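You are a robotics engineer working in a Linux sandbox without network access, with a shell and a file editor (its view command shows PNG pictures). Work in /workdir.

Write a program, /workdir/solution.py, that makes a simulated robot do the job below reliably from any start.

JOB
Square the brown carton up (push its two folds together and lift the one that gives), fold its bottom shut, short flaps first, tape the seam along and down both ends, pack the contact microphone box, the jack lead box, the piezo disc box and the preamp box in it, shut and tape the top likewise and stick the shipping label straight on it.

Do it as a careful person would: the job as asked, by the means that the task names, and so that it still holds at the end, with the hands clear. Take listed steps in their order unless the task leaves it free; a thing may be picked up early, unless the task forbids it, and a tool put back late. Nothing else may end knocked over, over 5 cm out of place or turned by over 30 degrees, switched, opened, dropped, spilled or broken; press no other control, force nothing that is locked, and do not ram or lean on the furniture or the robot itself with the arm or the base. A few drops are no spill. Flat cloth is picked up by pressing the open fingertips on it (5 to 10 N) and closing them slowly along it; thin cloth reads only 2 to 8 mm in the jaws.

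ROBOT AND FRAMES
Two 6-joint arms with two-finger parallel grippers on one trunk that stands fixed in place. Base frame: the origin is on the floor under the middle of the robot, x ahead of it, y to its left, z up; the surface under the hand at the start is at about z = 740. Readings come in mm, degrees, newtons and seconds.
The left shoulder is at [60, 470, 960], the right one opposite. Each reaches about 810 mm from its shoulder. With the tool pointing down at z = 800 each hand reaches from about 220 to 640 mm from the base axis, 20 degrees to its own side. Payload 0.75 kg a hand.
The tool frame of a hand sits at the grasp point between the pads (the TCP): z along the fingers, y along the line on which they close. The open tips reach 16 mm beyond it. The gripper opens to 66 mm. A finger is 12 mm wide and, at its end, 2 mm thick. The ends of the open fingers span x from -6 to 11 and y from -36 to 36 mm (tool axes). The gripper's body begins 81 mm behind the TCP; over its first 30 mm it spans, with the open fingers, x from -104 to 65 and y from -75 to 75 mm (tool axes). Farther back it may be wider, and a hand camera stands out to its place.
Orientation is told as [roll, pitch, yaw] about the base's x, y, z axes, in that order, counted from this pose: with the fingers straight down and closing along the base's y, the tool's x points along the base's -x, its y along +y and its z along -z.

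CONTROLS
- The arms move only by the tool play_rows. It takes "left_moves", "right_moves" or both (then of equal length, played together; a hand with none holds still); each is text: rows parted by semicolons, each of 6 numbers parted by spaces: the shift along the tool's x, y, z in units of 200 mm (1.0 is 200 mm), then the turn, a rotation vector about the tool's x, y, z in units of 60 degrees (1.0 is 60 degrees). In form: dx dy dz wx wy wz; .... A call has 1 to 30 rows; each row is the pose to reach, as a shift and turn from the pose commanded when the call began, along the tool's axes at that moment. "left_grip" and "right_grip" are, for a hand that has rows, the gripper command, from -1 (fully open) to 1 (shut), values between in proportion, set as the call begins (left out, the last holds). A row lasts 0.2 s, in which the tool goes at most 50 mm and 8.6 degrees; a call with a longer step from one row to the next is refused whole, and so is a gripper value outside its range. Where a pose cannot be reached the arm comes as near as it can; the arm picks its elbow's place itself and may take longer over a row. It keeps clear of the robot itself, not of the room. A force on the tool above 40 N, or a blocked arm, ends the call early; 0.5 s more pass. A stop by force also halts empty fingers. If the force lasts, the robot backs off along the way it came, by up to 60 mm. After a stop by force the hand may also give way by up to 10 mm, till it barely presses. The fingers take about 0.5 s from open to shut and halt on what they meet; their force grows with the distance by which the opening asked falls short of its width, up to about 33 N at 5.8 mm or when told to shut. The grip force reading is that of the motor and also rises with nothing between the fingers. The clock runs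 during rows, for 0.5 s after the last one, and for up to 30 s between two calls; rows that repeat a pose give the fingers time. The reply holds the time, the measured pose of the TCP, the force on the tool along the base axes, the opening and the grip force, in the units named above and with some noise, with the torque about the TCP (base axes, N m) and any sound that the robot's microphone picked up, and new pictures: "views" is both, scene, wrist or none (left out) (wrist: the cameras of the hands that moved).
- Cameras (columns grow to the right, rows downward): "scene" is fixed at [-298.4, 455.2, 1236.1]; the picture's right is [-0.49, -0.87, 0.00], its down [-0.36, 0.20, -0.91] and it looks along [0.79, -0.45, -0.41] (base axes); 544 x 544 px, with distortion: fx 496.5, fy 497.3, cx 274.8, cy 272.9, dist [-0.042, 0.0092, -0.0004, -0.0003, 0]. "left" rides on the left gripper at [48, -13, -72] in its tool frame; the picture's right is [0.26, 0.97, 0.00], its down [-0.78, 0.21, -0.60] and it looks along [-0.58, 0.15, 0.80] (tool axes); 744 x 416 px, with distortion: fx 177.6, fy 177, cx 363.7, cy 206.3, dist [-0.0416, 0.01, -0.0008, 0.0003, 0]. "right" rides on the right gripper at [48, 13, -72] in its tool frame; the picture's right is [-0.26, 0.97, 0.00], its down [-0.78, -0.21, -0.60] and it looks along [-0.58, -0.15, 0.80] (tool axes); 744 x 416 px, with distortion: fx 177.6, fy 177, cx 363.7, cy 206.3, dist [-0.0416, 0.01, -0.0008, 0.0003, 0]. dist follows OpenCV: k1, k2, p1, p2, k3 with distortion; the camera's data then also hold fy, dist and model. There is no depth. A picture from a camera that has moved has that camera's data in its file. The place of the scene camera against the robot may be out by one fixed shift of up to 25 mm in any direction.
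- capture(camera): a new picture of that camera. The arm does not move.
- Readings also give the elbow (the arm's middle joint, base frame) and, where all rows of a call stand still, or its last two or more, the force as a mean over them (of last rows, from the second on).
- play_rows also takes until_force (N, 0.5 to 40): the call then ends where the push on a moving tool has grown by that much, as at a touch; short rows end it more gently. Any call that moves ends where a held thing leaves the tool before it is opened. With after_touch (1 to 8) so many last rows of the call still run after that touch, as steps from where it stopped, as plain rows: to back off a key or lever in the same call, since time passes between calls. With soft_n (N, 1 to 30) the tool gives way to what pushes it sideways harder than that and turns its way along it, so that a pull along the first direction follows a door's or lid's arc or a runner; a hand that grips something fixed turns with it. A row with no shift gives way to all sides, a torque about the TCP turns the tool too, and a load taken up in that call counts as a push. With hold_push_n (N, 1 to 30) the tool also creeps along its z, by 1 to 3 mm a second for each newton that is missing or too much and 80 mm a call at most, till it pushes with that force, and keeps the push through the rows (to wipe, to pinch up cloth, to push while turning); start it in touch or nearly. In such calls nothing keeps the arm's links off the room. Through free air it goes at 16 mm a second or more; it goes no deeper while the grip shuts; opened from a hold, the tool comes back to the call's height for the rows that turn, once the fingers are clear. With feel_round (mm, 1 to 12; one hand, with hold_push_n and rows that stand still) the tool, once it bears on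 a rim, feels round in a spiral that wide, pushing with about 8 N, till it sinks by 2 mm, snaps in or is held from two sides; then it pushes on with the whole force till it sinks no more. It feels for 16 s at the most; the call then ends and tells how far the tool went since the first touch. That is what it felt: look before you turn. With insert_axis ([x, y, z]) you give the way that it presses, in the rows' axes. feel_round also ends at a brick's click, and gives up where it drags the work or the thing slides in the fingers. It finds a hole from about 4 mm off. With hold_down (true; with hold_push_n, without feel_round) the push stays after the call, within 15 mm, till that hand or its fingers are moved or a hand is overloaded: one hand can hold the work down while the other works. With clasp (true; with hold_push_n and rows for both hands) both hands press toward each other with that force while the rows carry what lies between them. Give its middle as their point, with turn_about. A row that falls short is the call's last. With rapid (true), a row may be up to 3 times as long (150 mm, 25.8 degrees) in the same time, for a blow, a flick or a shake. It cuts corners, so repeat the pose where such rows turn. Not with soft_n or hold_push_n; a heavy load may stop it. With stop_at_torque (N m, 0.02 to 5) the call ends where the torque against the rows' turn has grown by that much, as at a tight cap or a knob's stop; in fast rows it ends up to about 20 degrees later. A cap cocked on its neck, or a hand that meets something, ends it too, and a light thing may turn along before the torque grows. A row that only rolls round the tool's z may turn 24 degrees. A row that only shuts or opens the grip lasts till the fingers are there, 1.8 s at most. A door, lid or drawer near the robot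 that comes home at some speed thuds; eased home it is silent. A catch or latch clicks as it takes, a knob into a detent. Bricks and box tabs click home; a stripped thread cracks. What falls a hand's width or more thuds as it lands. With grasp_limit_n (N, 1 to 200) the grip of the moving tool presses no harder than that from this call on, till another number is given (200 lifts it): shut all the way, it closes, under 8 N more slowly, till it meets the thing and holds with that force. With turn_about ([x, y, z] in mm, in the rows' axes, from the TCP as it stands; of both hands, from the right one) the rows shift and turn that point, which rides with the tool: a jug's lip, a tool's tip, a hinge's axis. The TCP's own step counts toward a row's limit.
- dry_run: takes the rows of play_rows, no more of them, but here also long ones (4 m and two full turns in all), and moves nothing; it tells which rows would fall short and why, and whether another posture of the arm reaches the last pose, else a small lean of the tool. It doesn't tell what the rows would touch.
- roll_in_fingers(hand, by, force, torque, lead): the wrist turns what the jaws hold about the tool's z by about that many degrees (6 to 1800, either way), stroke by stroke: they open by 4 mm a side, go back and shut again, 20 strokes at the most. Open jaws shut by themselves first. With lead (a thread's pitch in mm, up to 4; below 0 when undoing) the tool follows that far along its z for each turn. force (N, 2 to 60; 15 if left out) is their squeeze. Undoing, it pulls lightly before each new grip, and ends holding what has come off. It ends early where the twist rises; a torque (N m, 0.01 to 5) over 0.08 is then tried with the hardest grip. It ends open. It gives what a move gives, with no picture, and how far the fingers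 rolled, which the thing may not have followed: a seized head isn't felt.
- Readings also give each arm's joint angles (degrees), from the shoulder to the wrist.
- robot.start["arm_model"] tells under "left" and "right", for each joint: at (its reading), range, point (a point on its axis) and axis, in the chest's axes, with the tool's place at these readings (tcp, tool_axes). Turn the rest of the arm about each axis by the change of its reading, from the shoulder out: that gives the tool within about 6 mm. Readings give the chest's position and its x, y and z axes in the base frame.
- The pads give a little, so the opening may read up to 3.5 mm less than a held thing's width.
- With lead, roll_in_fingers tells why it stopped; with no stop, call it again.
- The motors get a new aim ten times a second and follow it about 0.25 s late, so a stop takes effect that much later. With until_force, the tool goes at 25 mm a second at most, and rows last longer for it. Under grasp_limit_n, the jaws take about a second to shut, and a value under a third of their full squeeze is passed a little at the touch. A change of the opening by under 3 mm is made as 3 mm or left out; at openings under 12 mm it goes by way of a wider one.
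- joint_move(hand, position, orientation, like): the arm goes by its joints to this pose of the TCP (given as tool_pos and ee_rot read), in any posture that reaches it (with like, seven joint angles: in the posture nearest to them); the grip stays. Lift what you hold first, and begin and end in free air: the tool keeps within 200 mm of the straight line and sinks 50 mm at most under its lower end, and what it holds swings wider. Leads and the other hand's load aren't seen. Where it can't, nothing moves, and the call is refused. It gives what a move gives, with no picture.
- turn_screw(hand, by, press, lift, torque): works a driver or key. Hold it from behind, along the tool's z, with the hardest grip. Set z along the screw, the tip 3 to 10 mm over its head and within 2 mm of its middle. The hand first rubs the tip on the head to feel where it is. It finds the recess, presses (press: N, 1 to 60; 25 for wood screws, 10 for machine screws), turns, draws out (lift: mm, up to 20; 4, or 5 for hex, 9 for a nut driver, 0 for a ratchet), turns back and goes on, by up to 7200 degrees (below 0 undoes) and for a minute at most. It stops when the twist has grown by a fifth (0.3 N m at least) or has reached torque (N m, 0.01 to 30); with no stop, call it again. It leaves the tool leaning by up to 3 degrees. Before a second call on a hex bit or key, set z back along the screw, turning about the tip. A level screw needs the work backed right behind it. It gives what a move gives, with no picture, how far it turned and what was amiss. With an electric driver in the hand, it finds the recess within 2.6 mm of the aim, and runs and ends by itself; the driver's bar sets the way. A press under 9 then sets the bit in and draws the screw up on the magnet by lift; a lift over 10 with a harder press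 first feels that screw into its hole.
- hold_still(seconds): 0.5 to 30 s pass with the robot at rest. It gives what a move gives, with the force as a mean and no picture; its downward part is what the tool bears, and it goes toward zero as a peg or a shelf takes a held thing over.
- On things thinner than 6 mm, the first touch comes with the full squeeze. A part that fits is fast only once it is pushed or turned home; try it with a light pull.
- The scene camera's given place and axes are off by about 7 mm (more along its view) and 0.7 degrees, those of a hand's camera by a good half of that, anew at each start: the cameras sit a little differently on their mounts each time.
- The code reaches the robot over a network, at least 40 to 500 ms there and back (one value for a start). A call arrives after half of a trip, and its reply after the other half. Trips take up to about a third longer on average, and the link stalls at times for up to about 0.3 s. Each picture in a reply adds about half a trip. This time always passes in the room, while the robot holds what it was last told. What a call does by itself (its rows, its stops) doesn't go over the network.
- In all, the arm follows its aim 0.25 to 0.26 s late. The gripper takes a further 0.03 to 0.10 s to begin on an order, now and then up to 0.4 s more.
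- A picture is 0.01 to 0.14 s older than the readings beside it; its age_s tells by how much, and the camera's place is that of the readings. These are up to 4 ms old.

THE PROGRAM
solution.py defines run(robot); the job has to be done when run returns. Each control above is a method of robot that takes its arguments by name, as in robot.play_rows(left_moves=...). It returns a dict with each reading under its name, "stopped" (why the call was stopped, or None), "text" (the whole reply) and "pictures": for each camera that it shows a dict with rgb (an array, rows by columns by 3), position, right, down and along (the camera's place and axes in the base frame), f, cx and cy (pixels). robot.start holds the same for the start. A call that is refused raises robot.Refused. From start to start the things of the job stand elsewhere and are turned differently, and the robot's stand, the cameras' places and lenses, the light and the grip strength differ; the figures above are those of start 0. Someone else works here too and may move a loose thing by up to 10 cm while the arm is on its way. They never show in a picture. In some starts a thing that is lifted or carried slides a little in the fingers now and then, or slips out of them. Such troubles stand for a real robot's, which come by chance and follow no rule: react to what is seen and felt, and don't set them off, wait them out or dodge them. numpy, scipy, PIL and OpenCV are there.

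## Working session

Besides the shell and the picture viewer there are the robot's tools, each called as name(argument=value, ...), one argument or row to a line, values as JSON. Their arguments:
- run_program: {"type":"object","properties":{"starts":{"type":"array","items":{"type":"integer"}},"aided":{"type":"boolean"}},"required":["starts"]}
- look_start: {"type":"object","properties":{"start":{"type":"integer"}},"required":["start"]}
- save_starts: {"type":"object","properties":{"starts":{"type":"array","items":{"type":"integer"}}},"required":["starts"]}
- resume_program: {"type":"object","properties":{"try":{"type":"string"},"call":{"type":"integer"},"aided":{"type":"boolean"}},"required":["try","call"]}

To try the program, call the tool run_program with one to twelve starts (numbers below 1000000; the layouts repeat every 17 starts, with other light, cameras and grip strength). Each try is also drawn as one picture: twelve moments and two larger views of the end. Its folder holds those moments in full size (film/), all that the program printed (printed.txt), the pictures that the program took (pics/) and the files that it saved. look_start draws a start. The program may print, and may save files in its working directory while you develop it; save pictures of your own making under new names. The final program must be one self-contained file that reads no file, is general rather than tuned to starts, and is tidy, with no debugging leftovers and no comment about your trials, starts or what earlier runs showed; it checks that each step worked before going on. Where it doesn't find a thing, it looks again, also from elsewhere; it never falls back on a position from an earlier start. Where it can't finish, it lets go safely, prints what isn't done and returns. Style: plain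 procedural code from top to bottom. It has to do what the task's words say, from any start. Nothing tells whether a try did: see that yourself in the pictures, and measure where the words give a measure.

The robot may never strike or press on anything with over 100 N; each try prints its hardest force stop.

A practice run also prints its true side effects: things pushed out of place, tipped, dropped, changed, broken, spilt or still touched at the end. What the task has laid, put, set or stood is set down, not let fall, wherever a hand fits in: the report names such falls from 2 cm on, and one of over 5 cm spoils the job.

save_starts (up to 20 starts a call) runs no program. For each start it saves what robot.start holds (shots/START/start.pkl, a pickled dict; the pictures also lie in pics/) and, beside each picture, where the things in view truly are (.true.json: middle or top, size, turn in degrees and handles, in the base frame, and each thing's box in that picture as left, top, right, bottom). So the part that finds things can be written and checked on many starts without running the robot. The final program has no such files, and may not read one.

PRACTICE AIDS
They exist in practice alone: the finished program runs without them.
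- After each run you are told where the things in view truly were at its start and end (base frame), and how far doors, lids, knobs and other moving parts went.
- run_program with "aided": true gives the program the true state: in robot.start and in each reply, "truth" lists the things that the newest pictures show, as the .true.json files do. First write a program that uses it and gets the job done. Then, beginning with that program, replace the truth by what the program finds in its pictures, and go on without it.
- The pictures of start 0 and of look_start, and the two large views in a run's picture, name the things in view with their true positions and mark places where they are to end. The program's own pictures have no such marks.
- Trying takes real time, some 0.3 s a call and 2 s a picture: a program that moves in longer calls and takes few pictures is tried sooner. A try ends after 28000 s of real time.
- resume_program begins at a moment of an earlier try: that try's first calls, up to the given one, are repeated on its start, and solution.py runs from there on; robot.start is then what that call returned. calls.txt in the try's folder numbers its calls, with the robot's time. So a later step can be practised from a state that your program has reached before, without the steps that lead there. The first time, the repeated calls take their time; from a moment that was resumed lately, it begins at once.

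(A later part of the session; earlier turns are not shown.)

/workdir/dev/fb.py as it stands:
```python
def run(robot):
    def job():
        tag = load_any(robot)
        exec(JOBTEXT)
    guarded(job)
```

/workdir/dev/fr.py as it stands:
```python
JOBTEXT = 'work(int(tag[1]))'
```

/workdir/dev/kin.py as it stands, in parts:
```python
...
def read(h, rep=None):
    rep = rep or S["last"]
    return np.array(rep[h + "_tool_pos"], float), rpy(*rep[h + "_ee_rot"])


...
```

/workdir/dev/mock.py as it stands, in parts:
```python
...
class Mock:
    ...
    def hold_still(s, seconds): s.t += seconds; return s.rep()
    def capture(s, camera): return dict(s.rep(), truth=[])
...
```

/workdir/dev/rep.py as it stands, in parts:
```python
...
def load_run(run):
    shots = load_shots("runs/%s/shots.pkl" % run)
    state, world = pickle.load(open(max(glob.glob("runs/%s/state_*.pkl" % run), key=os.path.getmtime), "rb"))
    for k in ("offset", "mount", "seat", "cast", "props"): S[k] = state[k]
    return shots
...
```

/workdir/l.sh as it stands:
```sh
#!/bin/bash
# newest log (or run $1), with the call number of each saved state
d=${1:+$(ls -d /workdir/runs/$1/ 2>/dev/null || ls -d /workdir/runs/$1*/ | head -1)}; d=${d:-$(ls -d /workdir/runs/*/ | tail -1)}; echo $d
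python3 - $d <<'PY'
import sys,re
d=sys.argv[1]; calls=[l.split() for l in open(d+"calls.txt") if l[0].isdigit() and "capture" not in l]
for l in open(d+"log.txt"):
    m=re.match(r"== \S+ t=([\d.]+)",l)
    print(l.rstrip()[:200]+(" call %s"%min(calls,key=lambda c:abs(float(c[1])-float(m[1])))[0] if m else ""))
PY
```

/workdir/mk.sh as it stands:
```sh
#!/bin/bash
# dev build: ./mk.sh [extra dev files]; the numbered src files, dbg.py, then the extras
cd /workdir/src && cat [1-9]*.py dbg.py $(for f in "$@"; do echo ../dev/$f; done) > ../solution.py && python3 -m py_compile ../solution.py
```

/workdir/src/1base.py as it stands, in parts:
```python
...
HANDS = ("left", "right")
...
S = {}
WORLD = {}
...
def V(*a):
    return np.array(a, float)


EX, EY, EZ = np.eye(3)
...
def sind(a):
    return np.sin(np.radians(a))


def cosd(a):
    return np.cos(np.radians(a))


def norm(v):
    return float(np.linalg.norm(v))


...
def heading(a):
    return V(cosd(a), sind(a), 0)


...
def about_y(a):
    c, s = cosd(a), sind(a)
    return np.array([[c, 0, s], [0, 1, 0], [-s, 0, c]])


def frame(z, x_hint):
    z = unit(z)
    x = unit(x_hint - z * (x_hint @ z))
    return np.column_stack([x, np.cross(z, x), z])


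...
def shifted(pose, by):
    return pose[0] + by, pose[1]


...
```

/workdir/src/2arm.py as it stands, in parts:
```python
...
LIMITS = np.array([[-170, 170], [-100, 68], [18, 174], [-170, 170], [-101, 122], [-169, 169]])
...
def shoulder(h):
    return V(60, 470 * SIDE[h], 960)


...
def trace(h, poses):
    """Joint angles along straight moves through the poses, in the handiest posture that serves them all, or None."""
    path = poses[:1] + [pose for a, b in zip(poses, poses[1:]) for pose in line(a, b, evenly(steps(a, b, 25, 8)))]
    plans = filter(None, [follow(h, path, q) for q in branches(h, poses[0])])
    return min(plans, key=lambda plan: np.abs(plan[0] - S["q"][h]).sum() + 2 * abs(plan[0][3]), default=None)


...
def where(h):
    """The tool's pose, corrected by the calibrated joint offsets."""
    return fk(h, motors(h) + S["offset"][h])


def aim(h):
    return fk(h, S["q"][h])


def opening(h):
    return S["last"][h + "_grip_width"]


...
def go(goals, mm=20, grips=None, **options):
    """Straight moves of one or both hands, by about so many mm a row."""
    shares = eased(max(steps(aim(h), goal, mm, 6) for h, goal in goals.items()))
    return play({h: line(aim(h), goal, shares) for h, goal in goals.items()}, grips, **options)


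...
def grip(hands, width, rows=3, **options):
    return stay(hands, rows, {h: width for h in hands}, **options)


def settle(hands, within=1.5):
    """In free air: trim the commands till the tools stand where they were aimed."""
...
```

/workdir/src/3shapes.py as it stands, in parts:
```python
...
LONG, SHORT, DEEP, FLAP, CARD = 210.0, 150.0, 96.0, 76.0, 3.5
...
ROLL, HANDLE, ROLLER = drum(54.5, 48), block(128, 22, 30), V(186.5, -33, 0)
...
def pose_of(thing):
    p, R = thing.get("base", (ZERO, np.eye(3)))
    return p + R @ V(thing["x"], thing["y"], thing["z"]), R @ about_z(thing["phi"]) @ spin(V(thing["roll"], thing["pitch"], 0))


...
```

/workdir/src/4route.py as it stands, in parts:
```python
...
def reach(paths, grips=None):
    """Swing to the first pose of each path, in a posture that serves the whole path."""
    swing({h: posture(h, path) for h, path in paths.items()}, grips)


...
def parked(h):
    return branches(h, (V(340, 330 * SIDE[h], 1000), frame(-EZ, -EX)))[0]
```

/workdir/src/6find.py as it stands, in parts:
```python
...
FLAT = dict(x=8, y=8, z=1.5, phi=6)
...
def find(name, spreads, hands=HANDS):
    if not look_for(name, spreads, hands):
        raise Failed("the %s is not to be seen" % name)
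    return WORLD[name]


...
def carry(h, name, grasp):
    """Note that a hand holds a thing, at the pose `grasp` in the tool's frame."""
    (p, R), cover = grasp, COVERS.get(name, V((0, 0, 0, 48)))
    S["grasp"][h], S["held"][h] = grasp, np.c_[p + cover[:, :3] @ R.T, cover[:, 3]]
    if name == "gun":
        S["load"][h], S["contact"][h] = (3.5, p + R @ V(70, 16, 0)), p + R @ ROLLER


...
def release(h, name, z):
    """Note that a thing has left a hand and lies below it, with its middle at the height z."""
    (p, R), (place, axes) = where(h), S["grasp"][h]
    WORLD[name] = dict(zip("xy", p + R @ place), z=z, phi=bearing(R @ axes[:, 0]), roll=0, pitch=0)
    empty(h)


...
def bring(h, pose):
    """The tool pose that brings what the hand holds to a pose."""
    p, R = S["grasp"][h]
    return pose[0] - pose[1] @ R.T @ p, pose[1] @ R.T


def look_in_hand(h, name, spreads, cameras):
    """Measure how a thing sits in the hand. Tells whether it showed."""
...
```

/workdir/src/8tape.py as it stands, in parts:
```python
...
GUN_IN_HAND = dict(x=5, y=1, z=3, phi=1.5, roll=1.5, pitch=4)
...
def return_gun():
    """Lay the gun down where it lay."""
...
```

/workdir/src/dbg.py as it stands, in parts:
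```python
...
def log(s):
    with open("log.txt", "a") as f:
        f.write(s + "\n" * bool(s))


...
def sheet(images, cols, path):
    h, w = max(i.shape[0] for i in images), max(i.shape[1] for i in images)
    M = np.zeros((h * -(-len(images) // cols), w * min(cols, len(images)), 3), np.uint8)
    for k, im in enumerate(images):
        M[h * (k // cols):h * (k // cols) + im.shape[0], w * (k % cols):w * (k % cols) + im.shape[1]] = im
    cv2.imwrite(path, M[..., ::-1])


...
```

```bash
cd /workdir && ./l.sh 078 | cut -c1-190 | head -90; cat dev/mock.py | head -120
```

```text
/workdir/runs/078_start1/
loaded 075_start1/state_s3.pkl 0.02
== s3 t=221.4 call 97
room 21
  see#3 carton 0.91 [386,-25,865] phi 101 th 86 -9/1/-0/-0 || [390,-21,864] yaw -80 tilt 90 phi 100 th 87 b -7/0/0/0 t ?/-1/?/1
creased t=241.9 | l [370,78,895] off [3,2,2] F [-2,4,3] w 19.4 | r [410,-129,893] off [5,-3,0] F [-4,-5,1] w 20.1
   !! 244.0 stopped in row 6 (left hand): the held thing left the tool; the commanded pose is now the measured one
  see#6 carton 0.89 [389,-35,866] phi 141 th 89 -8/97/-0/99 || [394,-30,864] yaw -38 tilt 90 phi 142 th 87 b -7/96/-1/96 t ?/-1/1/?
== s4 t=263.5 call 111
room 39
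  see#9 carton 0.84 [390,-35,865] phi 141 th 88 -8/97/0/98 || [394,-30,864] yaw -38 tilt 90 phi 142 th 87 b -7/96/-1/96 t 1/?/1/?
     late [('l', -9)]
     late [('l', -7)]
     late [('l', -6)]
     late [('l', 7)]
     late [('l', 7)]
     late [('l', 8)]
     late [('l', 8)]
     late [('l', 8)]
     late [('l', 5)]
long t=312.9 | l [367,-11,931] off [5,1,-1] F [0,-3,26] w 65.9 | r [321,-153,976] off [-1,2,-1] F [6,6,-2] w 65.9
  see#12 carton 0.58 [394,-32,866] phi 144 th 89 93/92/91/92 || [394,-26,864] yaw -35 tilt 90 phi 145 th 92 b 90/90/90/90 t 5/-1/?/?
== shut t=312.9 call 147
  see#14 gun 0.58* [433,-340,769] phi 10
  see#16 gun 0.67* [434,-340,769] phi 10 tilt 0 || err [-3, -4, 0] yaw 0 tilt 0
gun t=332.8 | r [434,-340,768] off [1,0,1] F [-2,0,2] w 21.7
== gun t=336.0 call 161
  see#18 gun 0.70 [-1,-1,-1] phi 0 tilt 87 || err [-4, -8, -2] yaw 30 tilt 88
grasp [-0.1  0.6 -1.5] [155.3  32.3 101.9]
  see#20 carton 0.62 [395,-27,866] phi 144 th 89 93/92/91/92 || [396,-22,864] yaw -35 tilt 90 phi 145 th 92 b 90/90/90/90 t ?/-1/?/?
  -142 -50 -40 read [-144,0,-51] F [3,-2,-2] w 21.7 true [-143,8,-48] lean -39 tip -0 c [1,4]
  -130 -50 -40 read [-129,1,-52] F [-13,12,-7] w 21.7 true [-129,11,-52] lean -40 tip -0 c [1,4]
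  -120 -50 -40 read [-115,-5,-51] F [-18,12,-5] w 22.0 true [-120,4,-57] lean -37 tip -0 c [1,4] r
  -120 -32 -38 read [-109,1,-31] F [-8,1,-10] w 22.8 true [-120,8,-44] lean -33 tip -0 c [2,5]
  -120 -12 -30 read [-106,0,-9] F [-15,12,-5] w 23.0 true [-121,6,-21] lean -23 tip 1 c [2,5]
  -120  -6 -26 read [-106,4,-3] F [-10,11,-5] w 23.0 true [-120,9,-13] lean -21 tip 1 c [2,5]
  -116   9 -21 read [-103,2,12] F [-9,13,-2] w 21.7 true [-102,8,10] lean -20 tip 0 c [1,7]
  -114  10 -21 read [-99,1,12] F [-9,13,-2] w 21.7 true [-100,4,10] lean -21 tip 1 c [1,7]
  -110  11 -21 read [-97,1,12] F [-9,13,-2] w 21.7 true [-97,5,10] lean -20 tip 1 c [1,7]
   -98  14 -20 read [-89,-1,10] F [-8,12,0] w 21.7 true [-87,4,11] lean -20 tip 1 c [1,7]
   -80  14 -18 read [-78,-5,8] F [-7,9,4] w 21.7 true [-73,1,11] lean -19 tip 1 c [1,7] r
   -55  14 -16 read [-54,-2,8] F [-6,9,5] w 21.7 true [-47,4,11] lean -17 tip 0 c [1,7] r
   -30  14 -15 read [-29,0,9] F [-5,8,6] w 21.7 true [-24,3,10] lean -16 tip 1 c [1,7] r
behind t=386.6 | l [433,44,928] off [14,10,0] F [3,-1,25] w 65.9
  see#22 carton 0.69 [389,-26,866] phi 145 th 89 93/92/91/92 || [396,-22,864] yaw -35 tilt 90 phi 145 th 92 b 90/90/90/90 t 8/-1/?/1
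     5  14 -12 read [8,-1,9] F [-4,9,6] w 21.7 true [15,3,10] lean -14 tip 1 c [-3,12] rr
    40  14  -5 read [41,-1,10] F [-2,6,7] w 21.7 true [45,3,9] lean -6 tip 0 c [-4,12] r
    70  14  12 read [61,1,11] F [-3,-6,4] w 21.7 true [64,4,10] lean 14 tip 1 c [-3,14] r
  see#24 carton 0.65 [394,-24,866] phi 145 th 89 93/92/91/92 ||  th 92 b 90/90/90/? t 12/-1/?/1
    92  14  28 read [83,-1,10] F [-5,-7,3] w 21.7 true [82,1,11] lean 31 tip 1 c [-1,12]
   108  13  40 read [104,0,11] F [-5,-7,-1] w 21.7 true [102,1,11] lean 42 tip 1 c [-1,12] r
   118   4  48 read [118,-2,-7] F [-7,-10,-6] w 21.7 true [120,0,-9] lean 46 tip 1 c [-1,12]
   120 -10  55 read [107,-4,-18] F [-3,-8,-4] w 22.6 true [120,-3,-31] lean 48 tip 1 c [-1,13]
   120 -30  59 read [106,0,-35] F [3,0,0] w 22.6 true [120,-3,-50] lean 52 tip 1 c [0,14]
   120 -50  59 read [107,-3,-53] F [6,0,-1] w 22.6 true [120,-6,-68] lean 53 tip 1 c [0,14]
   120 -50  50 read [104,1,-47] F [10,11,-6] w 22.8 true [117,-3,-60] lean 46 tip 2 c [-1,15]
   120 -50  42 read [107,-3,-49] F [9,11,-6] w 22.6 true [121,-3,-59] lean 37 tip 1 c [-1,15]
   123 -50  35 read [111,-2,-48] F [8,11,-4] w 22.4 true [126,-2,-56] lean 30 tip 1 c [-1,16] snap
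   150 -40  35 read [157,2,-41] F [-7,-10,-5] w 21.7 true [162,8,-49] lean 31 tip -1 c [-1,16]
   150  39  15 read [154,3,37] F [1,1,-7] w 21.7 true [159,7,31] lean 13 tip -1 c [-1,16]
== taped t=415.6 call 232
gun down t=434.2 | r [433,-340,768] off [-1,0,2] F [-7,-2,10] w 21.7
  see#27 carton 0.80 [394,-26,865] phi 145 th 93 97/84/91/84 || [396,-22,864] yaw -35 tilt 90 phi 145 th 92 b 90/90/90/90 t 6/-1/-1/?
  see#30 carton 0.82 [393,-26,865] phi 144 th 93 97/84/91/84 || [396,-22,864] yaw -35 tilt 90 phi 145 th 92 b 90/90/90/90 t ?/-1/?/1
  tails [0.01 0.19]
room 40
  see#33 carton 0.79 [393,-27,866] phi 144 th 93 99/86/107/84 || [396,-22,864] yaw -35 tilt 90 phi 145 th 92 b 90/90/90/90 t 6/?/-1/?
     late [('l', 11)]
     late [('l', 7)]
     late [('l', -6)]
     late [('l', 9)]
     late [('l', 5)]
     late [('l', -10)]
long t=503.3 | l [369,-4,930] off [4,2,-1] F [0,-4,25] w 65.9 | r [330,-149,975] off [0,1,-2] F [6,5,-1] w 65.7
  see#36 carton 0.75 [395,-25,865] phi 144 th 93 88/92/94/92 || [398,-20,864] yaw -35 tilt 90 phi 145 th 92 b 90/90/90/90 t 8/-1/-2/?
== shut+ t=503.3 call 283
  see#38 gun 0.50* [440,-340,769] phi 10
  see#40 gun 0.65* [439,-340,769] phi 9
  see#42 gun 0.61* [440,-340,769] phi 10 tilt 0 || err [-3, -4, 0] yaw -0 tilt 0
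gun t=526.7 | r [440,-340,763] off [0,0,-4] F [-3,-2,4] w 21.9
== gun+ t=529.8 call 300
  see#44 gun 0.67 [5,-0,5] phi 0 tilt 102 || err [-4, -7, -2] yaw 66 tilt 103
grasp [ 8.7  0.4 -2.8] [129.6  33.  139.3]
  see#46 carton 0.67 [396,-26,865] phi 145 th 93 88/92/94/92 || [399,-18,864] yaw -35 tilt 90 th 92 b 90/90/90/? t 9/-1/?/1
  FAILED the right arm cannot reach [ 638. -187.  987.]
== taped+ t=553.0 call 311
gun down t=580.3 | r [439,-341,760] off [3,-1,2] F [-4,-1,3] w 21.9
  see#49 carton 0.77 [406,5,866] phi 142 th 95 80/90/104/89 || [410,9,864] yaw -37 tilt 90 phi 142 th 92 b 90/90/90/90 t 5/-1/-1/?
room 48
  see#52 carton 0.76* [406,4,865] phi 142 th 93 80/85/107/85 || [410,9,864] yaw -37 tilt 90 phi 142 th 92 b 90/90/90/90 t 5/?/-1/?
"""Kinematic dry run of solution.py: python3 mock.py START"""
import sys, os, pickle, glob, json, numpy as np
os.makedirs("/tmp/mock", exist_ok=True); os.chdir("/tmp/mock")
for f in glob.glob("*"):
    if os.path.isfile(f): os.remove(f)
exec(open("/workdir/solution.py").read())
def to_rpy(R): return Rotation.from_matrix(R @ DOWNWARD).as_euler("xyz", degrees=True)
def true_things(s):
    T = {}
    for c in ("scene", "left", "right"):
        for t in json.load(open(f"/workdir/shots/{s}/pics/000_{c}.true.json"))["things"]: T[t["name"]] = t
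    return T
class Mock:
    class Refused(Exception): pass
    def __init__(s, start):
        st = pickle.load(open("/workdir/shots/%s/start.pkl" % start, "rb"))
        s.q = {h: np.array(st[h + "_joint angles"], float)[[0, 1, 3, 4, 5, 6]] for h in HANDS}
        s.t, s.w, s.calls = 0, {h: 66.0 for h in HANDS}, 0
        s.cmd = {h: fk(h, s.q[h]) for h in HANDS}
        s.start = dict(s.rep(), truth=list(true_things(start).values())); del s.start["pictures"]
    def rep(s):
        r = dict(time_s=s.t, stopped=None, text="heard: rip", truth=[], pictures={c: None for c in HANDS + ("scene",)})
        for h in HANDS:
            p, R = fk(h, s.q[h])
            r.update({h + "_tool_pos": p.tolist(), h + "_ee_rot": to_rpy(R).tolist(), h + "_joint angles": np.insert(s.q[h], 2, 0).tolist(),
                      h + "_ft_force": [0, 0, 0], h + "_wrist_torque": [0, 0, 0], h + "_grip_width": s.w[h], h + "_gripper_force": 0})
        return r
    def joint_move(s, hand, **k): s.cmd[hand] = fk(hand, s.q[hand]); return s.rep()
    def play_rows(s, **k):
        s.calls += 1
        rows = {h: np.array([[float(v) for v in r.split()] for r in k[h + "_moves"].split(";")]) for h in HANDS if h + "_moves" in k}
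        worst = 1e9; base = dict(s.cmd); n = len(next(iter(rows.values()))); assert n <= 30
        for h in HANDS:
            if h + "_grip" in k: assert h in rows; s.w[h] = max(3, 33 * (1 - k[h + "_grip"]))
        for i in range(n):
            for h, R in rows.items():
                p0, R0 = base[h]
                pose = (p0 + R0 @ R[i, :3] * 200, R0 @ spin(R[i, 3:] * 60))
                mm, deg = norm(pose[0] - s.cmd[h][0]), angle_between(pose[1], s.cmd[h][1])
                if mm > 50 or deg > 8.6: print("call", s.calls, h, "row", i, "too long", round(mm), round(deg, 1))
                s.cmd[h] = pose
                q = min((s.q[h] + wrap(b - s.q[h]) for b in branches(h, pose)), key=lambda b: np.abs(b - s.q[h]).sum(), default=None)
                if q is None: print("call", s.calls, h, "row", i, "out of reach")
                else: s.q[h] = q
            worst = min(worst, apart(*(balls(h, s.q[h], s.w[h]) for h in HANDS)))
        if worst < 5: print("call", s.calls, "hands within %.0f" % worst, [f.name + str(f.lineno) for f in __import__("traceback").extract_stack()[-8:-4]])
        s.t += 0.2 * n + 0.6
        return s.rep()
    def hold_still(s, seconds): s.t += seconds; return s.rep()
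    def capture(s, camera): return dict(s.rep(), truth=[])
def snap(camera): return dict(camera=camera)
def calibrate():
    T = {t["name"]: t for t in S["robot"].start["truth"]}; S["T"] = T
    X, Y = T["brown carton front top flap"]["centre"][:2]; X -= 86
    WORLD["carton"] = dict(x=X, y=Y - 75, z=0, phi=90, theta=2, tilt=0, **flaps("upper", 0, 0, 0, 0), **flaps("lower", 0, 0, 0, 0))
    swing({h: parked(h) for h in HANDS})
    S["props"] = [None, (LEAFLET, V(X, Y - 75, TABLE), np.eye(3))]
def locate(name, views, spreads, radius=0):
    t, T = WORLD[name], S["T"]
    if "base" not in t and name not in S.setdefault("mocked", ["carton"]):
        S["mocked"].append(name)
        tr = T.get(TRUE_NAMES.get(name, name)); c = WORLD["carton"]
        if tr is None: tr = dict(centre=[c["x"] + 10, c["y"] + (-275 if name == "gun" else 400), 769], yaw=6)
        t.update(zip("xyz", tr["centre"]), phi=wrap(tr["yaw"] + 90 * (name != "gun"), 180))
        if name == "gun": t.update(zip("xyz", V(*tr["centre"]) - about_z(tr["yaw"]) @ V(45, 17.5, 0)))
    return True
def holds(h, width): return True
def tails_show():
    top, u, v = carton_top()
    turn_to({"right": (top - 108 * u - 40 * EZ, 200, 75, 35), "left": (top + 108 * u - 40 * EZ, 200, 0, 40)})
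    return True
_spread = spread_tube
def spread_tube(force):
    _spread(force); WORLD["carton"]["theta"] = 20
def lag(h): return ZERO
def touch_point(h): return aim(h)[0] + aim(h)[1] @ S["contact"][h]
_survey = survey
def survey():
    S["props"][0] = S["props"][1]; _survey()
if __name__ == "__main__":
    for start in sys.argv[1:]:
        robot = Mock(start); t0 = time.time()
        log("#### %s" % start); run(robot)
        print("mock", start, "ok:", robot.calls, "calls, t=%.0f, cpu %.1f" % (robot.t, time.time() - t0))
```

```bash
cd /workdir && ./l.sh 078 | cut -c1-150 | tail -n +91 | grep -v late | head -30; grep -h "^gun t\|^grasp \[" runs/0{66,71,73,76,77,78}*/log.txt
```

```text
long t=651.3 | l [380,27,930] off [2,1,-1] F [0,-4,25] w 65.7 | r [341,-117,976] off [0,1,-1] F [6,6,-2] w 65.7
  see#55 carton 0.80 [407,8,866] phi 142 th 95 99/92/91/92 || [411,11,864] yaw -37 tilt 90 phi 143 th 92 b 90/90/90/90 t 7/-1/-3/?
== shut++ t=651.3 call 355
  see#57 gun 0.62* [442,-341,769] phi 9
  see#59 gun 0.69* [443,-341,769] phi 9 tilt 0 || err [-3, -5, 0] yaw 0 tilt 0
gun t=669.5 | r [442,-340,768] off [0,1,0] F [-2,-2,4] w 21.7
== gun++ t=672.5 call 367
  see#61 gun 0.67 [3,-0,1] phi 0 tilt 104 || err [-3, -8, -2] yaw 74 tilt 105
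grasp [ 4.5  0.3 -0.8] [117.7  33.2 147.5]
  see#63 carton 0.82 [410,9,866] phi 142 th 95 99/92/91/92 || [412,12,864] yaw -37 tilt 90 th 92 b 90/90/90/? t 8/-1/?/1
  FAILED the right arm cannot reach [ 640. -167.  987.]
== taped++ t=690.4 call 375
gun down t=714.6 | r [444,-341,769] off [4,0,5] F [-5,-2,9] w 21.7
  see#66 carton 0.79 [420,35,865] phi 140 th 93 78/86/88/89 || [424,39,864] yaw -40 tilt 90 phi 140 th 92 b 90/90/90/90 t 6/-1/-2/1
room 41
  see#69 carton 0.75 [421,34,866] phi 140 th 92 77/100/106/91 || [424,39,864] yaw -40 tilt 90 phi 140 th 92 b 90/90/90/90 t 6/?/-2/?
long t=776.5 | l [396,55,931] off [3,-2,0] F [0,-4,25] w 65.9 | r [350,-83,976] off [0,1,0] F [6,7,-2] w 65.7
  see#72 carton 0.82 [422,37,865] phi 141 th 93 95/92/89/92 || [426,41,864] yaw -40 tilt 90 phi 140 th 92 b 90/90/90/90 t 8/-1/-3/?
== shut+++ t=776.5 call 418
  see#74 gun 0.63* [451,-341,770] phi 8
  see#76 gun 0.70* [452,-341,769] phi 8 tilt 0 || err [-4, -5, 0] yaw 0 tilt 0
gun t=794.2 | r [452,-340,767] off [1,2,0] F [-2,-1,2] w 21.7
== gun+++ t=797.5 call 430
  FAILED an arm has no posture for the next step
== taped+++ t=801.6 call 432
gun down t=811.4 | r [451,-340,766] off [0,1,1] F [-7,-1,3] w 21.7
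  see#79 carton 0.86 [434,68,867] phi 138 th 93 101/82/91/88 || [438,72,864] yaw -41 tilt 90 phi 139 th 92 b 90/90/90/90 t 6/-1/-1/?
room 31
  see#82 carton 0.88 [434,68,868] phi 139 th 93 102/85/108/90 || [438,72,864] yaw -41 tilt 90 phi 139 th 92 b 90/90/90/90 t 6/?/-1/?
long t=875.5 | l [409,93,932] off [1,2,-1] F [-2,1,23] w 65.9 | r [361,-47,977] off [1,2,0] F [7,8,-2] w 65.7
grasp [ 2.6  0.3 -1.2] [157.1  32.9 103.4]
gun t=737.3 | r [399,-286,770] off [1,0,2] F [-2,-1,2] w 21.7
grasp [-0.4  0.2  0.7] [157.8  30.4 100.4]
gun t=735.1 | r [400,-287,769] off [2,-1,1] F [-3,-1,2] w 21.7
grasp [-1.   0.7 -0.6] [156.3  31.  100.4]
gun t=339.0 | r [374,-287,768] off [-1,1,1] F [-3,-2,3] w 21.8
grasp [ 2.7 -0.3 -0.4] [160.   32.2 100. ]
gun t=556.2 | r [378,-286,768] off [1,1,1] F [-4,-3,6] w 21.8
grasp [ 2.4 -0.2 -1.1] [158.9  31.7 100.7]
gun t=737.8 | r [376,-286,766] off [-3,0,-1] F [-3,-2,4] w 21.8
grasp [ 5.  -0.1 -1.3] [162.7  33.4  98.1]
gun t=955.9 | r [381,-283,766] off [-1,1,-1] F [-2,-2,3] w 21.5
gun t=1059.6 | r [386,-281,770] off [1,2,2] F [-3,-2,2] w 21.8
gun t=332.8 | r [434,-340,768] off [1,0,1] F [-2,0,2] w 21.7
grasp [-0.1  0.6 -1.5] [155.3  32.3 101.9]
gun t=526.7 | r [440,-340,763] off [0,0,-4] F [-3,-2,4] w 21.9
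grasp [ 8.7  0.4 -2.8] [129.6  33.  139.3]
gun t=669.5 | r [442,-340,768] off [0,1,0] F [-2,-2,4] w 21.7
grasp [ 4.5  0.3 -0.8] [117.7  33.2 147.5]
gun t=794.2 | r [452,-340,767] off [1,2,0] F [-2,-1,2] w 21.7
gun t=892.9 | r [452,-340,767] off [1,2,0] F [-3,-2,3] w 21.7
```

```bash
cd /workdir && ls runs/078_start1/ | head -50 | tr '\n' ' '; ls runs/078_start1/pics | wc -l; cat dev/rep.py; cat dev/mont.py
```

```text
calls.txt ends.jpg film film.png log.txt pics printed.txt see_003_car.jpg see_006_car.jpg see_009_car.jpg see_012_car.jpg see_014_gun.jpg see_016_gun.jpg see_018_gun.jpg see_020_car.jpg see_022_car.jpg see_024_car.jpg see_027_car.jpg see_030_car.jpg see_033_car.jpg see_036_car.jpg see_038_gun.jpg see_040_gun.jpg see_042_gun.jpg see_044_gun.jpg see_046_car.jpg see_049_car.jpg see_052_car.jpg see_055_car.jpg see_057_gun.jpg see_059_gun.jpg see_061_gun.jpg see_063_car.jpg see_066_car.jpg see_069_car.jpg see_072_car.jpg see_074_gun.jpg see_076_gun.jpg see_079_car.jpg see_082_car.jpg see_085_car.jpg see_087_gun.jpg see_092_car.jpg shots.pkl solution.py state_gun++++.pkl state_gun+++.pkl state_gun++.pkl state_gun+.pkl state_gun.pkl 238
"""Replay saved shots through snap()."""
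import glob, sys, os
os.chdir('/workdir')
for f in sorted(glob.glob('src/[1-9]*.py')) + ['src/dbg.py']: exec(compile(open(f).read(), f, 'exec'))
np.set_printoptions(precision=1, suppress=True, linewidth=200)
def to_rpy(R): return Rotation.from_matrix(R @ DOWNWARD).as_euler("xyz", degrees=True)
def reply_of(shot):
    r = dict(time_s=shot.get('t', 0), pictures={shot['cam']: shot['pic']}, truth=shot['truth'])
    for h in HANDS:
        p, R = fk(h, shot['motors'][h])
        r.update({h + "_tool_pos": p, h + "_ee_rot": to_rpy(R), h + "_joint angles": np.insert(shot['motors'][h], 2, 0), h + "_grip_width": shot['width'][h]})
    return r
class Replay:
    def __init__(s, shots): s.start = reply_of(shots[0])
    def capture(s, camera):
        S['last'] = reply_of(s.shot); return dict(pictures=S['last']['pictures'], truth=s.shot['truth'])
def view_of(shot):
    S['robot'].shot = shot
    return snap(shot['cam'])
def load_shots(path):
    shots = pickle.load(open(path, 'rb'))
    for x in shots:
        if x['pic']['rgb'].ndim == 1: x['pic']['rgb'] = cv2.imdecode(x['pic']['rgb'], -1)
    begin(Replay(shots)); return shots
def truths(shots):
    return {t['name']: t for s in shots for t in s['truth'] or []}
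def calib(shots, views):
    c = WORLD["carton"] = dict(x=450, y=-20, z=0, phi=90, theta=2, tilt=0, lower=0, upper0=0, upper1=0, upper2=0, upper3=0)
    c['x'], c['y'], c['phi'] = search("carton", views[:1], 200, range(-20, 21, 10))[0]
    unk = [(c,'x',15),(c,'y',15),(c,'phi',5)]
    refine(["carton"], views[:1], unk, (3,2,1))
    unk += [(S['offset'][h], i, sp) for h in HANDS for i, sp in enumerate((1,.5,.5,3,2,3))] + [(S['mount'][h], i, sp) for h in HANDS for i, sp in enumerate((4,4,4,.3,.3,.3))] + [(S['mount']['scene'], i, sp) for i, sp in enumerate((12,12,12,.7,.7,.7))]
    refine(["carton"], views[:1]+views[3:], unk, (6,4,3,2))
    for v in views: mask(v)
    refine(["carton"], views[:1]+views[3:], unk, (1,1,1))
    return unk
def crop(view, name, half=70, zoom=3):
    im = overlay(view, [name], zoom); u = project(view, edge_points(parts_of(name, WORLD[name]))).mean(0)
    return cv2.getRectSubPix(im, (2*half*zoom, 2*half*zoom), tuple(float(v) for v in u*zoom))

def load_run(run):
    shots = load_shots("runs/%s/shots.pkl" % run)
    state, world = pickle.load(open(max(glob.glob("runs/%s/state_*.pkl" % run), key=os.path.getmtime), "rb"))
    for k in ("offset", "mount", "seat", "cast", "props"): S[k] = state[k]
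    return shots
def set_world(shot):
    WORLD.clear(); WORLD.update({k: dict(v) for k, v in shot["world"].items()}); upgrade(WORLD["carton"])
def carton_truth(shots):
    """middle, phi of the long walls, theta"""
    W = {k.replace("brown carton", "").strip(): v for k, v in truths(shots).items() if k.startswith("brown carton")}
    for a, b in (("", "back wall"), ("left wall", "right wall")):
        if a in W and b in W: return (V(*W[a]["centre"]) + W[b]["centre"]) / 2, W[""]["yaw"] % 180 if "" in W else np.nan
report = lambda *a: None
import sys
from PIL import Image, ImageDraw
def mont(files, cols=2, scale=1.0, out='/workdir/v/m.png'):
    ims=[]
    for f in files:
        crop=None
        if '@' in f:
            f,c=f.split('@'); crop=tuple(int(v) for v in c.split(','))
        im=Image.open(f).convert('RGB')
        if crop: im=im.crop(crop)
        im=im.resize((int(im.width*scale),int(im.height*scale)),Image.LANCZOS)
        ImageDraw.Draw(im).text((3,3),f.split('/')[-1],fill=(255,0,255))
        ims.append(im)
    w=max(i.width for i in ims); h=max(i.height for i in ims)
    rows=(len(ims)+cols-1)//cols
    M=Image.new('RGB',(w*min(cols,len(ims)),h*rows))
    for k,i in enumerate(ims): M.paste(i,(w*(k%cols),h*(k//cols)))
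    M.save(out)
if __name__=='__main__':
    mont(sys.argv[3:],int(sys.argv[1]),float(sys.argv[2]))
```

```bash
cd /workdir && python3 dev/mont.py 1 0.9 runs/078_start1/see_018_gun.jpg runs/078_start1/see_044_gun.jpg
```

```text
(no output)
```

View /workdir/v/m.png

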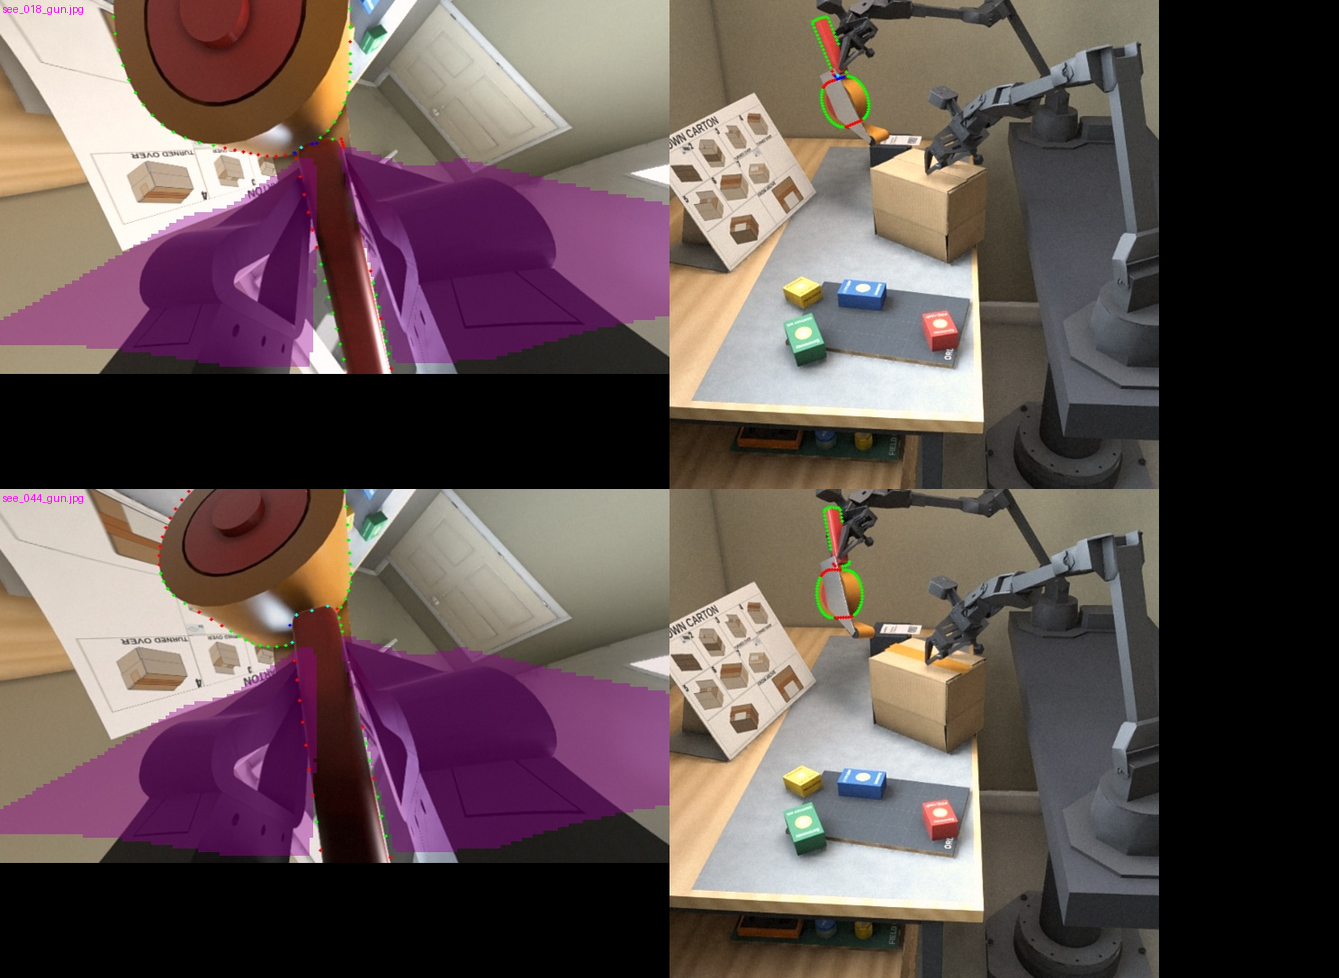

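```bash
cd /workdir && cat > dev/d2.py <<'EOF'
exec(open('dev/rep.py').read())
shots = load_run("078_start1")
ims=[]
for k in (17, 43, 60):
    s = shots[k]; print(s['cam'], s['t'])
    im = s['pic']['rgb']
    ims.append(cv2.resize(np.clip(im[0:130,130:260].astype(float)*1.6,0,255).astype(np.uint8), None, fx=4, fy=4, interpolation=cv2.INTER_CUBIC))
sheet(ims,3,'v/m.png')
EOF
python3 dev/d2.py
```

```text
scene 351.4
scene 545.1
scene 684.9
```

View /workdir/v/m.png

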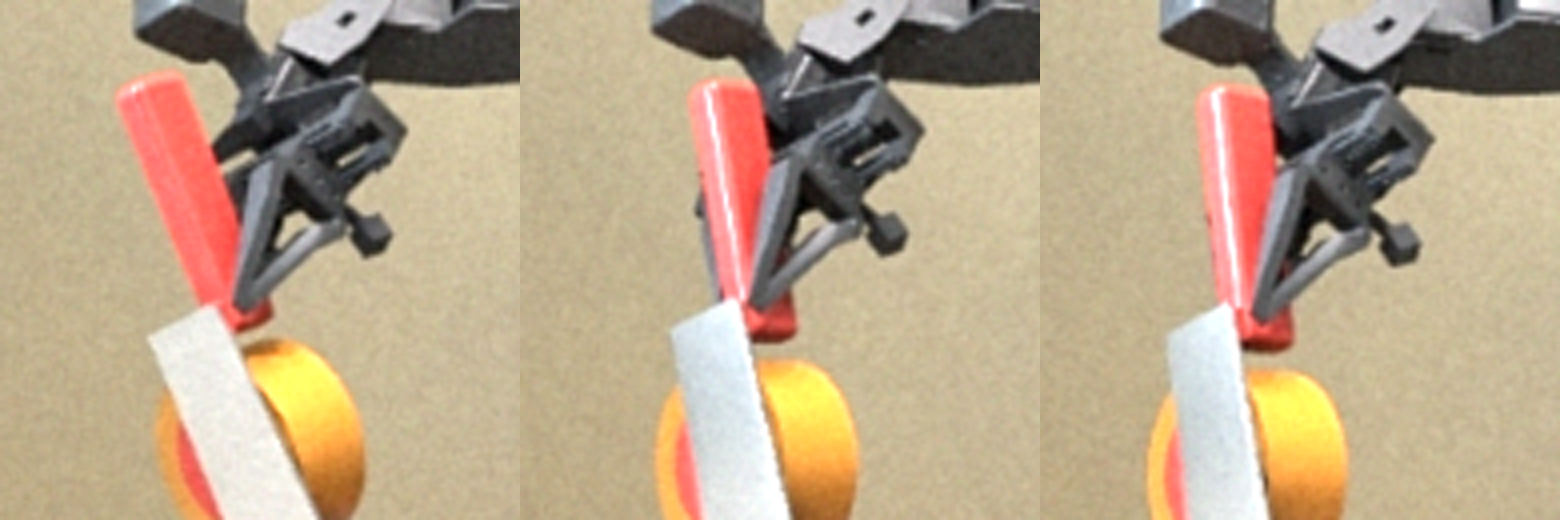

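```bash
cd /workdir && cat dev/c5.py dev/c6.py
```

```text
"""joint margins of each step as a function of the carton's place"""
import sys; args = sys.argv[1:]; sys.argv = sys.argv[:1]
exec(open("/workdir/dev/mock.py").read().split('if __name__')[0])
import copy
rec = {}
_play = play
def play(paths, grips=None, **o):
    for h, path in paths.items():
        plan = follow(h, path, S["q"][h])
        if plan:
            Q = np.array(plan); m = np.minimum(Q - LIMITS[:, 0], LIMITS[:, 1] - Q); i = np.unravel_index(m.argmin(), m.shape)
            rec[h] = min(rec.get(h, (99, 0)), (round(m.min()), int(i[1])))
    return _play(paths, grips, **o)
robot = Mock(0); begin(robot); prepare(); W0 = copy.deepcopy(WORLD)
def trial(step, z, x, y, phi, **more):
    global PLACE
    WORLD.clear(); WORLD.update(copy.deepcopy(W0)); rec.clear(); S.pop("rest", None)
    for h in HANDS: empty(h); robot.q[h] = parked(h); robot.cmd[h] = fk(h, parked(h))
    S["last"] = robot.rep()
    for h in HANDS: resync(h)
    WORLD["carton"].update(x=x, y=y, z=z, phi=phi, theta=90, tilt=90, **flaps("lower", *[90 * (z < 800)] * 4), **more)
    PLACE = (x, y, phi)
    try: step()
    except Failed as e: return "FAIL"
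    return " ".join("%s%d(%d)" % (h[0], *rec[h]) for h in HANDS if h in rec)
def taping(): shut_long_flaps(); rec.clear(); take_gun(); rec.clear(); tape_seam(7.5)
def label(): t = pick_label(); rec.clear(); lay_label(t); press_label()
def packing():
    swing({"left": parked("left")}); turn_to({"right": (middle_of("carton") + 40 * EZ, 330, 0, 45)}); worst = (99, 0)
    for name in BOXES: pick_box(name); rec.clear(); put_box(name); worst = min(worst, rec["left"])
    rec["left"] = worst
shut = dict(upper0=90, upper1=92, upper2=90, upper3=92)
def first(): WORLD["carton"].update(x=385, y=-25, phi=100); crease_short_flaps(PLACE, 19)
STEPS = [("crease 1", first, 864, {}), ("crease 2", lambda: crease_short_flaps(PLACE, 19), 864, dict(upper1=75, upper3=75)), ("crease b", lambda: crease_short_flaps(PLACE, 19), 864, {}), ("long b", shut_long_flaps, 864, {}), ("tape b", taping, 864, {}), ("flip", lambda: cradle((380, -12, 82), True), 864, shut), ("move b", lambda: cradle((383, -30, 139), False), 864, shut), ("move t", lambda: cradle((383, -30, 139), False), 790, shut), ("hold", hold_long_flaps, 790, shut),
         ("spread", lambda: spread_long_flaps(PLACE), 790, {}), ("pack", packing, 790, dict(upper0=-50, upper2=-50)), ("crease t", lambda: crease_short_flaps(PLACE, 19), 790, dict(upper0=-50, upper2=-50)),
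         ("long t", shut_long_flaps, 790, dict(upper0=-50, upper2=-50)), ("tape t", taping, 790, {}), ("label", label, 790, shut)]
import io, contextlib
for x, y in eval(args[0]):
    print("==", x, y, args[1])
    for name, step, z, more in STEPS:
        out = io.StringIO()
        with contextlib.redirect_stdout(out): res = [trial(step, z, x, y, phi, **more) for phi in eval(args[1])]
        print("%-9s" % name, " | ".join("%-14s" % r for r in res), "near!" * ("hands within" in out.getvalue()))
"""joint margins of each step as a function of the carton's place"""
import sys; args = sys.argv[1:]; sys.argv = sys.argv[:1]
exec(open("/workdir/dev/mock.py").read().split('if __name__')[0])
import copy
rec = {}
_play = play
def play(paths, grips=None, **o):
    for h, path in paths.items():
        plan = follow(h, path, S["q"][h])
        if plan:
            Q = np.array(plan); m = np.minimum(Q - LIMITS[:, 0], LIMITS[:, 1] - Q); i = np.unravel_index(m.argmin(), m.shape)
            rec[h] = min(rec.get(h, (99, 0)), (round(np.abs(Q[:, 4]).min()), round(np.abs(np.diff(np.vstack([S["q"][h], Q])[:, 3])).max())))
    return _play(paths, grips, **o)
robot = Mock(0); begin(robot); prepare(); W0 = copy.deepcopy(WORLD)
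def trial(step, z, x, y, phi, **more):
    global PLACE
    WORLD.clear(); WORLD.update(copy.deepcopy(W0)); rec.clear(); S.pop("rest", None)
    for h in HANDS: empty(h); robot.q[h] = parked(h); robot.cmd[h] = fk(h, parked(h))
    S["last"] = robot.rep()
    for h in HANDS: resync(h)
    WORLD["carton"].update(x=x, y=y, z=z, phi=phi, theta=90, tilt=90, **flaps("lower", *[90 * (z < 800)] * 4), **more)
    PLACE = (x, y, phi)
    try: step()
    except Failed as e: return "FAIL"
    return " ".join("%s%d(%d)" % (h[0], *rec[h]) for h in HANDS if h in rec)
def taping(): shut_long_flaps(); rec.clear(); take_gun(); rec.clear(); tape_seam(7.5)
def label(): t = pick_label(); rec.clear(); lay_label(t); press_label()
def packing():
    swing({"left": parked("left")}); turn_to({"right": (middle_of("carton") + 40 * EZ, 330, 0, 45)}); worst = (99, 0)
    for name in BOXES: pick_box(name); rec.clear(); put_box(name); worst = min(worst, rec["left"])
    rec["left"] = worst
shut = dict(upper0=90, upper1=92, upper2=90, upper3=92)
def first(): WORLD["carton"].update(x=385, y=-25, phi=100); crease_short_flaps(PLACE, 19)
STEPS = [("crease 1", first, 864, {}), ("crease 2", lambda: crease_short_flaps(PLACE, 19), 864, dict(upper1=75, upper3=75)), ("crease b", lambda: crease_short_flaps(PLACE, 19), 864, {}), ("long b", shut_long_flaps, 864, {}), ("tape b", taping, 864, {}), ("flip", lambda: cradle((380, -12, 82), True), 864, shut), ("move b", lambda: cradle((383, -30, 139), False), 864, shut), ("move t", lambda: cradle((383, -30, 139), False), 790, shut), ("hold", hold_long_flaps, 790, shut),
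         ("spread", lambda: spread_long_flaps(PLACE), 790, {}), ("pack", packing, 790, dict(upper0=-50, upper2=-50)), ("crease t", lambda: crease_short_flaps(PLACE, 19), 790, dict(upper0=-50, upper2=-50)),
         ("long t", shut_long_flaps, 790, dict(upper0=-50, upper2=-50)), ("tape t", taping, 790, {}), ("label", label, 790, shut)]
import io, contextlib
for x, y in eval(args[0]):
    print("==", x, y, args[1])
    for name, step, z, more in STEPS:
        out = io.StringIO()
        with contextlib.redirect_stdout(out): res = [trial(step, z, x, y, phi, **more) for phi in eval(args[1])]
        print("%-9s" % name, " | ".join("%-14s" % r for r in res), "near!" * ("hands within" in out.getvalue()))
```

```bash
cd /workdir && cat > dev/d3.py <<'EOF'
exec(open('dev/rep.py').read())
S.update(offset={h: np.zeros(6) for h in HANDS}, q={h: parked(h) for h in HANDS}, grasp={})
wall, lid = LONG/2+CARD+12, CARD/2+12
def keys(l0): return [(-wall-35,30,-25),(-wall-22,-50,l0),(-wall,-50,l0),(-wall,-12,-30),(-98,lid,-20),(-30,lid,-15),(40,lid,-5),(92,lid,28),(wall-2,lid-10,48),(wall,-50,59),(wall+5,-50,28),(wall+30,lid+25,15)]
def test(a, x, y, phi, z, l0=-40, tipd=0):
    hanging = frame(V(sind(a), 0, -cosd(a)), EX).T
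    S["grasp"]["right"] = (hanging @ V(0,0,2), hanging)
    top, u, v = V(x,y,z+48), heading(phi), heading(phi-90)
    out=[]; path=[]
    for al,hh,lean in keys(l0):
        R = frame(-v, -EZ*cosd(lean) - u*sind(lean)) @ about_y(-tipd)
        p = bring("right", (top+al*u+hh*EZ - R@ROLLER, R)); path.append(p)
        out.append(norm(p[0]-200*p[1][:,2]-shoulder("right")))
    plan = trace("right", path)
    s = " ".join("%3.0f"%d for d in out)
    if plan:
        Q=np.array(plan); m=np.minimum(Q-LIMITS[:,0],LIMITS[:,1]-Q); i=np.unravel_index(m.argmin(),m.shape)
        s += "  margin %d(j%d) min|q5| %d" % (m.min(), i[1], np.abs(Q[:,4]).min())
    return s
for z in (864,790):
  for a in (36.5,45,53):
    for phi in (137,145):
        print(z,a,phi,test(a,383,-30,phi,z))
EOF
python3 dev/d3.py
```

```text
864 36.5 137 519 500 487 489 484 465 469 532 575 582 524 550  margin 13(j1) min|q5| 30
864 36.5 145 563 552 537 533 518 487 471 500 530 531 486 520  margin 25(j1) min|q5| 31
864 45 137 548 528 515 517 512 494 498 561 604 611 551 577
864 45 145 590 579 564 560 546 515 500 529 559 560 514 549  margin 19(j2) min|q5| 45
864 53 137 575 554 542 544 540 522 525 588 632 638 578 604
864 53 145 617 605 591 587 573 543 528 557 587 587 542 577
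790 36.5 137 489 489 475 465 451 430 432 501 556 576 502 514  margin 8(j1) min|q5| 17
790 36.5 145 534 541 526 511 488 453 434 468 509 524 463 482  margin 20(j1) min|q5| 18
790 45 137 516 514 501 492 479 457 459 529 584 603 528 541
790 45 145 561 567 552 537 515 480 461 496 537 552 489 510  margin 15(j1) min|q5| 31
790 53 137 543 540 527 518 506 484 486 555 611 629 553 567
790 53 145 587 591 577 563 541 507 488 523 564 578 515 537  margin 8(j1) min|q5| 44
```

```bash
cd /workdir && cat > dev/g1.py <<'EOF'
def gtrue():
    T = {t["name"]: t for t in S["robot"].capture(camera="right").get("truth") or []}
    g, hd = V(*T["red tape gun"]["centre"]), V(*T["red tape gun"]["handles"][0])
    p, R = where("right"); a = R.T @ (g - hd); o = R.T @ (hd + (g - hd) * 0.5 - p)
    return "%.0f(%.0f,%.0f)" % (np.degrees(np.arctan2(a[2], a[0])), o[0], o[2])
def cycle(gx, pitch, deep):
    p, R = pose_of(find("gun", FLAT, ["right"]))
    grasp = (p + R @ V(gx, 0, -deep), R @ frame(V(sind(pitch), 0, -cosd(pitch)), EX))
    reach({"right": [shifted(grasp, 65 * EZ), grasp, shifted(grasp, 200 * EZ)]}, {"right": 54})
    go({"right": grasp}, 14); settle(["right"]); grip(["right"], 0, 4)
    s = "gx %d pitch %d deep %d w %.1f F %.0f: %s" % (gx, pitch, deep, opening("right"), S["last"]["right_gripper_force"], gtrue())
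    S.setdefault("rest0", (p, R)); S["rest"] = S["rest0"]
    hanging = frame(V(sind(pitch + 4), 0, -cosd(pitch + 4)), EX).T
    del WORLD["gun"]
    carry("right", "gun", (hanging @ V(-gx, 0, deep), hanging))
    for up in (25, 120):
        go({"right": shifted(grasp, up * EZ)}, 12); s += " " + gtrue()
    go({"right": shifted(aim("right"), 80 * EZ)}); s += " " + gtrue()
    S["last"] = S["robot"].hold_still(seconds=4); s += " " + gtrue()
    log(s)
    look_in_hand("right", "gun", GUN_IN_HAND, ("right", "scene"))
    return_gun()
def cycles():
    for k in range(2):
        for v in ((0, 32, 2), (0, 32, 2), (5, 32, 2), (5, 40, 2), (5, 32, -2)):
            try: cycle(*v)
            except Dropped:
                log("DROPPED"); release("right", "gun", S["rest"][0][2]); grip(["right"], 54)
EOF
cat > r.sh <<'EOF'
#!/bin/bash
# ./r.sh 'python statements' [dev files] -> builds a solution that loads whichever saved state fits the resumed moment (its name is in `tag`)
cd /workdir; python3 -c 'import sys; print("JOBTEXT = %r" % sys.argv[1])' "$1" > dev/fr.py; shift; ./mk.sh "$@" fr.py fb.py
EOF
./r.sh 'cycles()' g1.py
```

```text
(no output)
```

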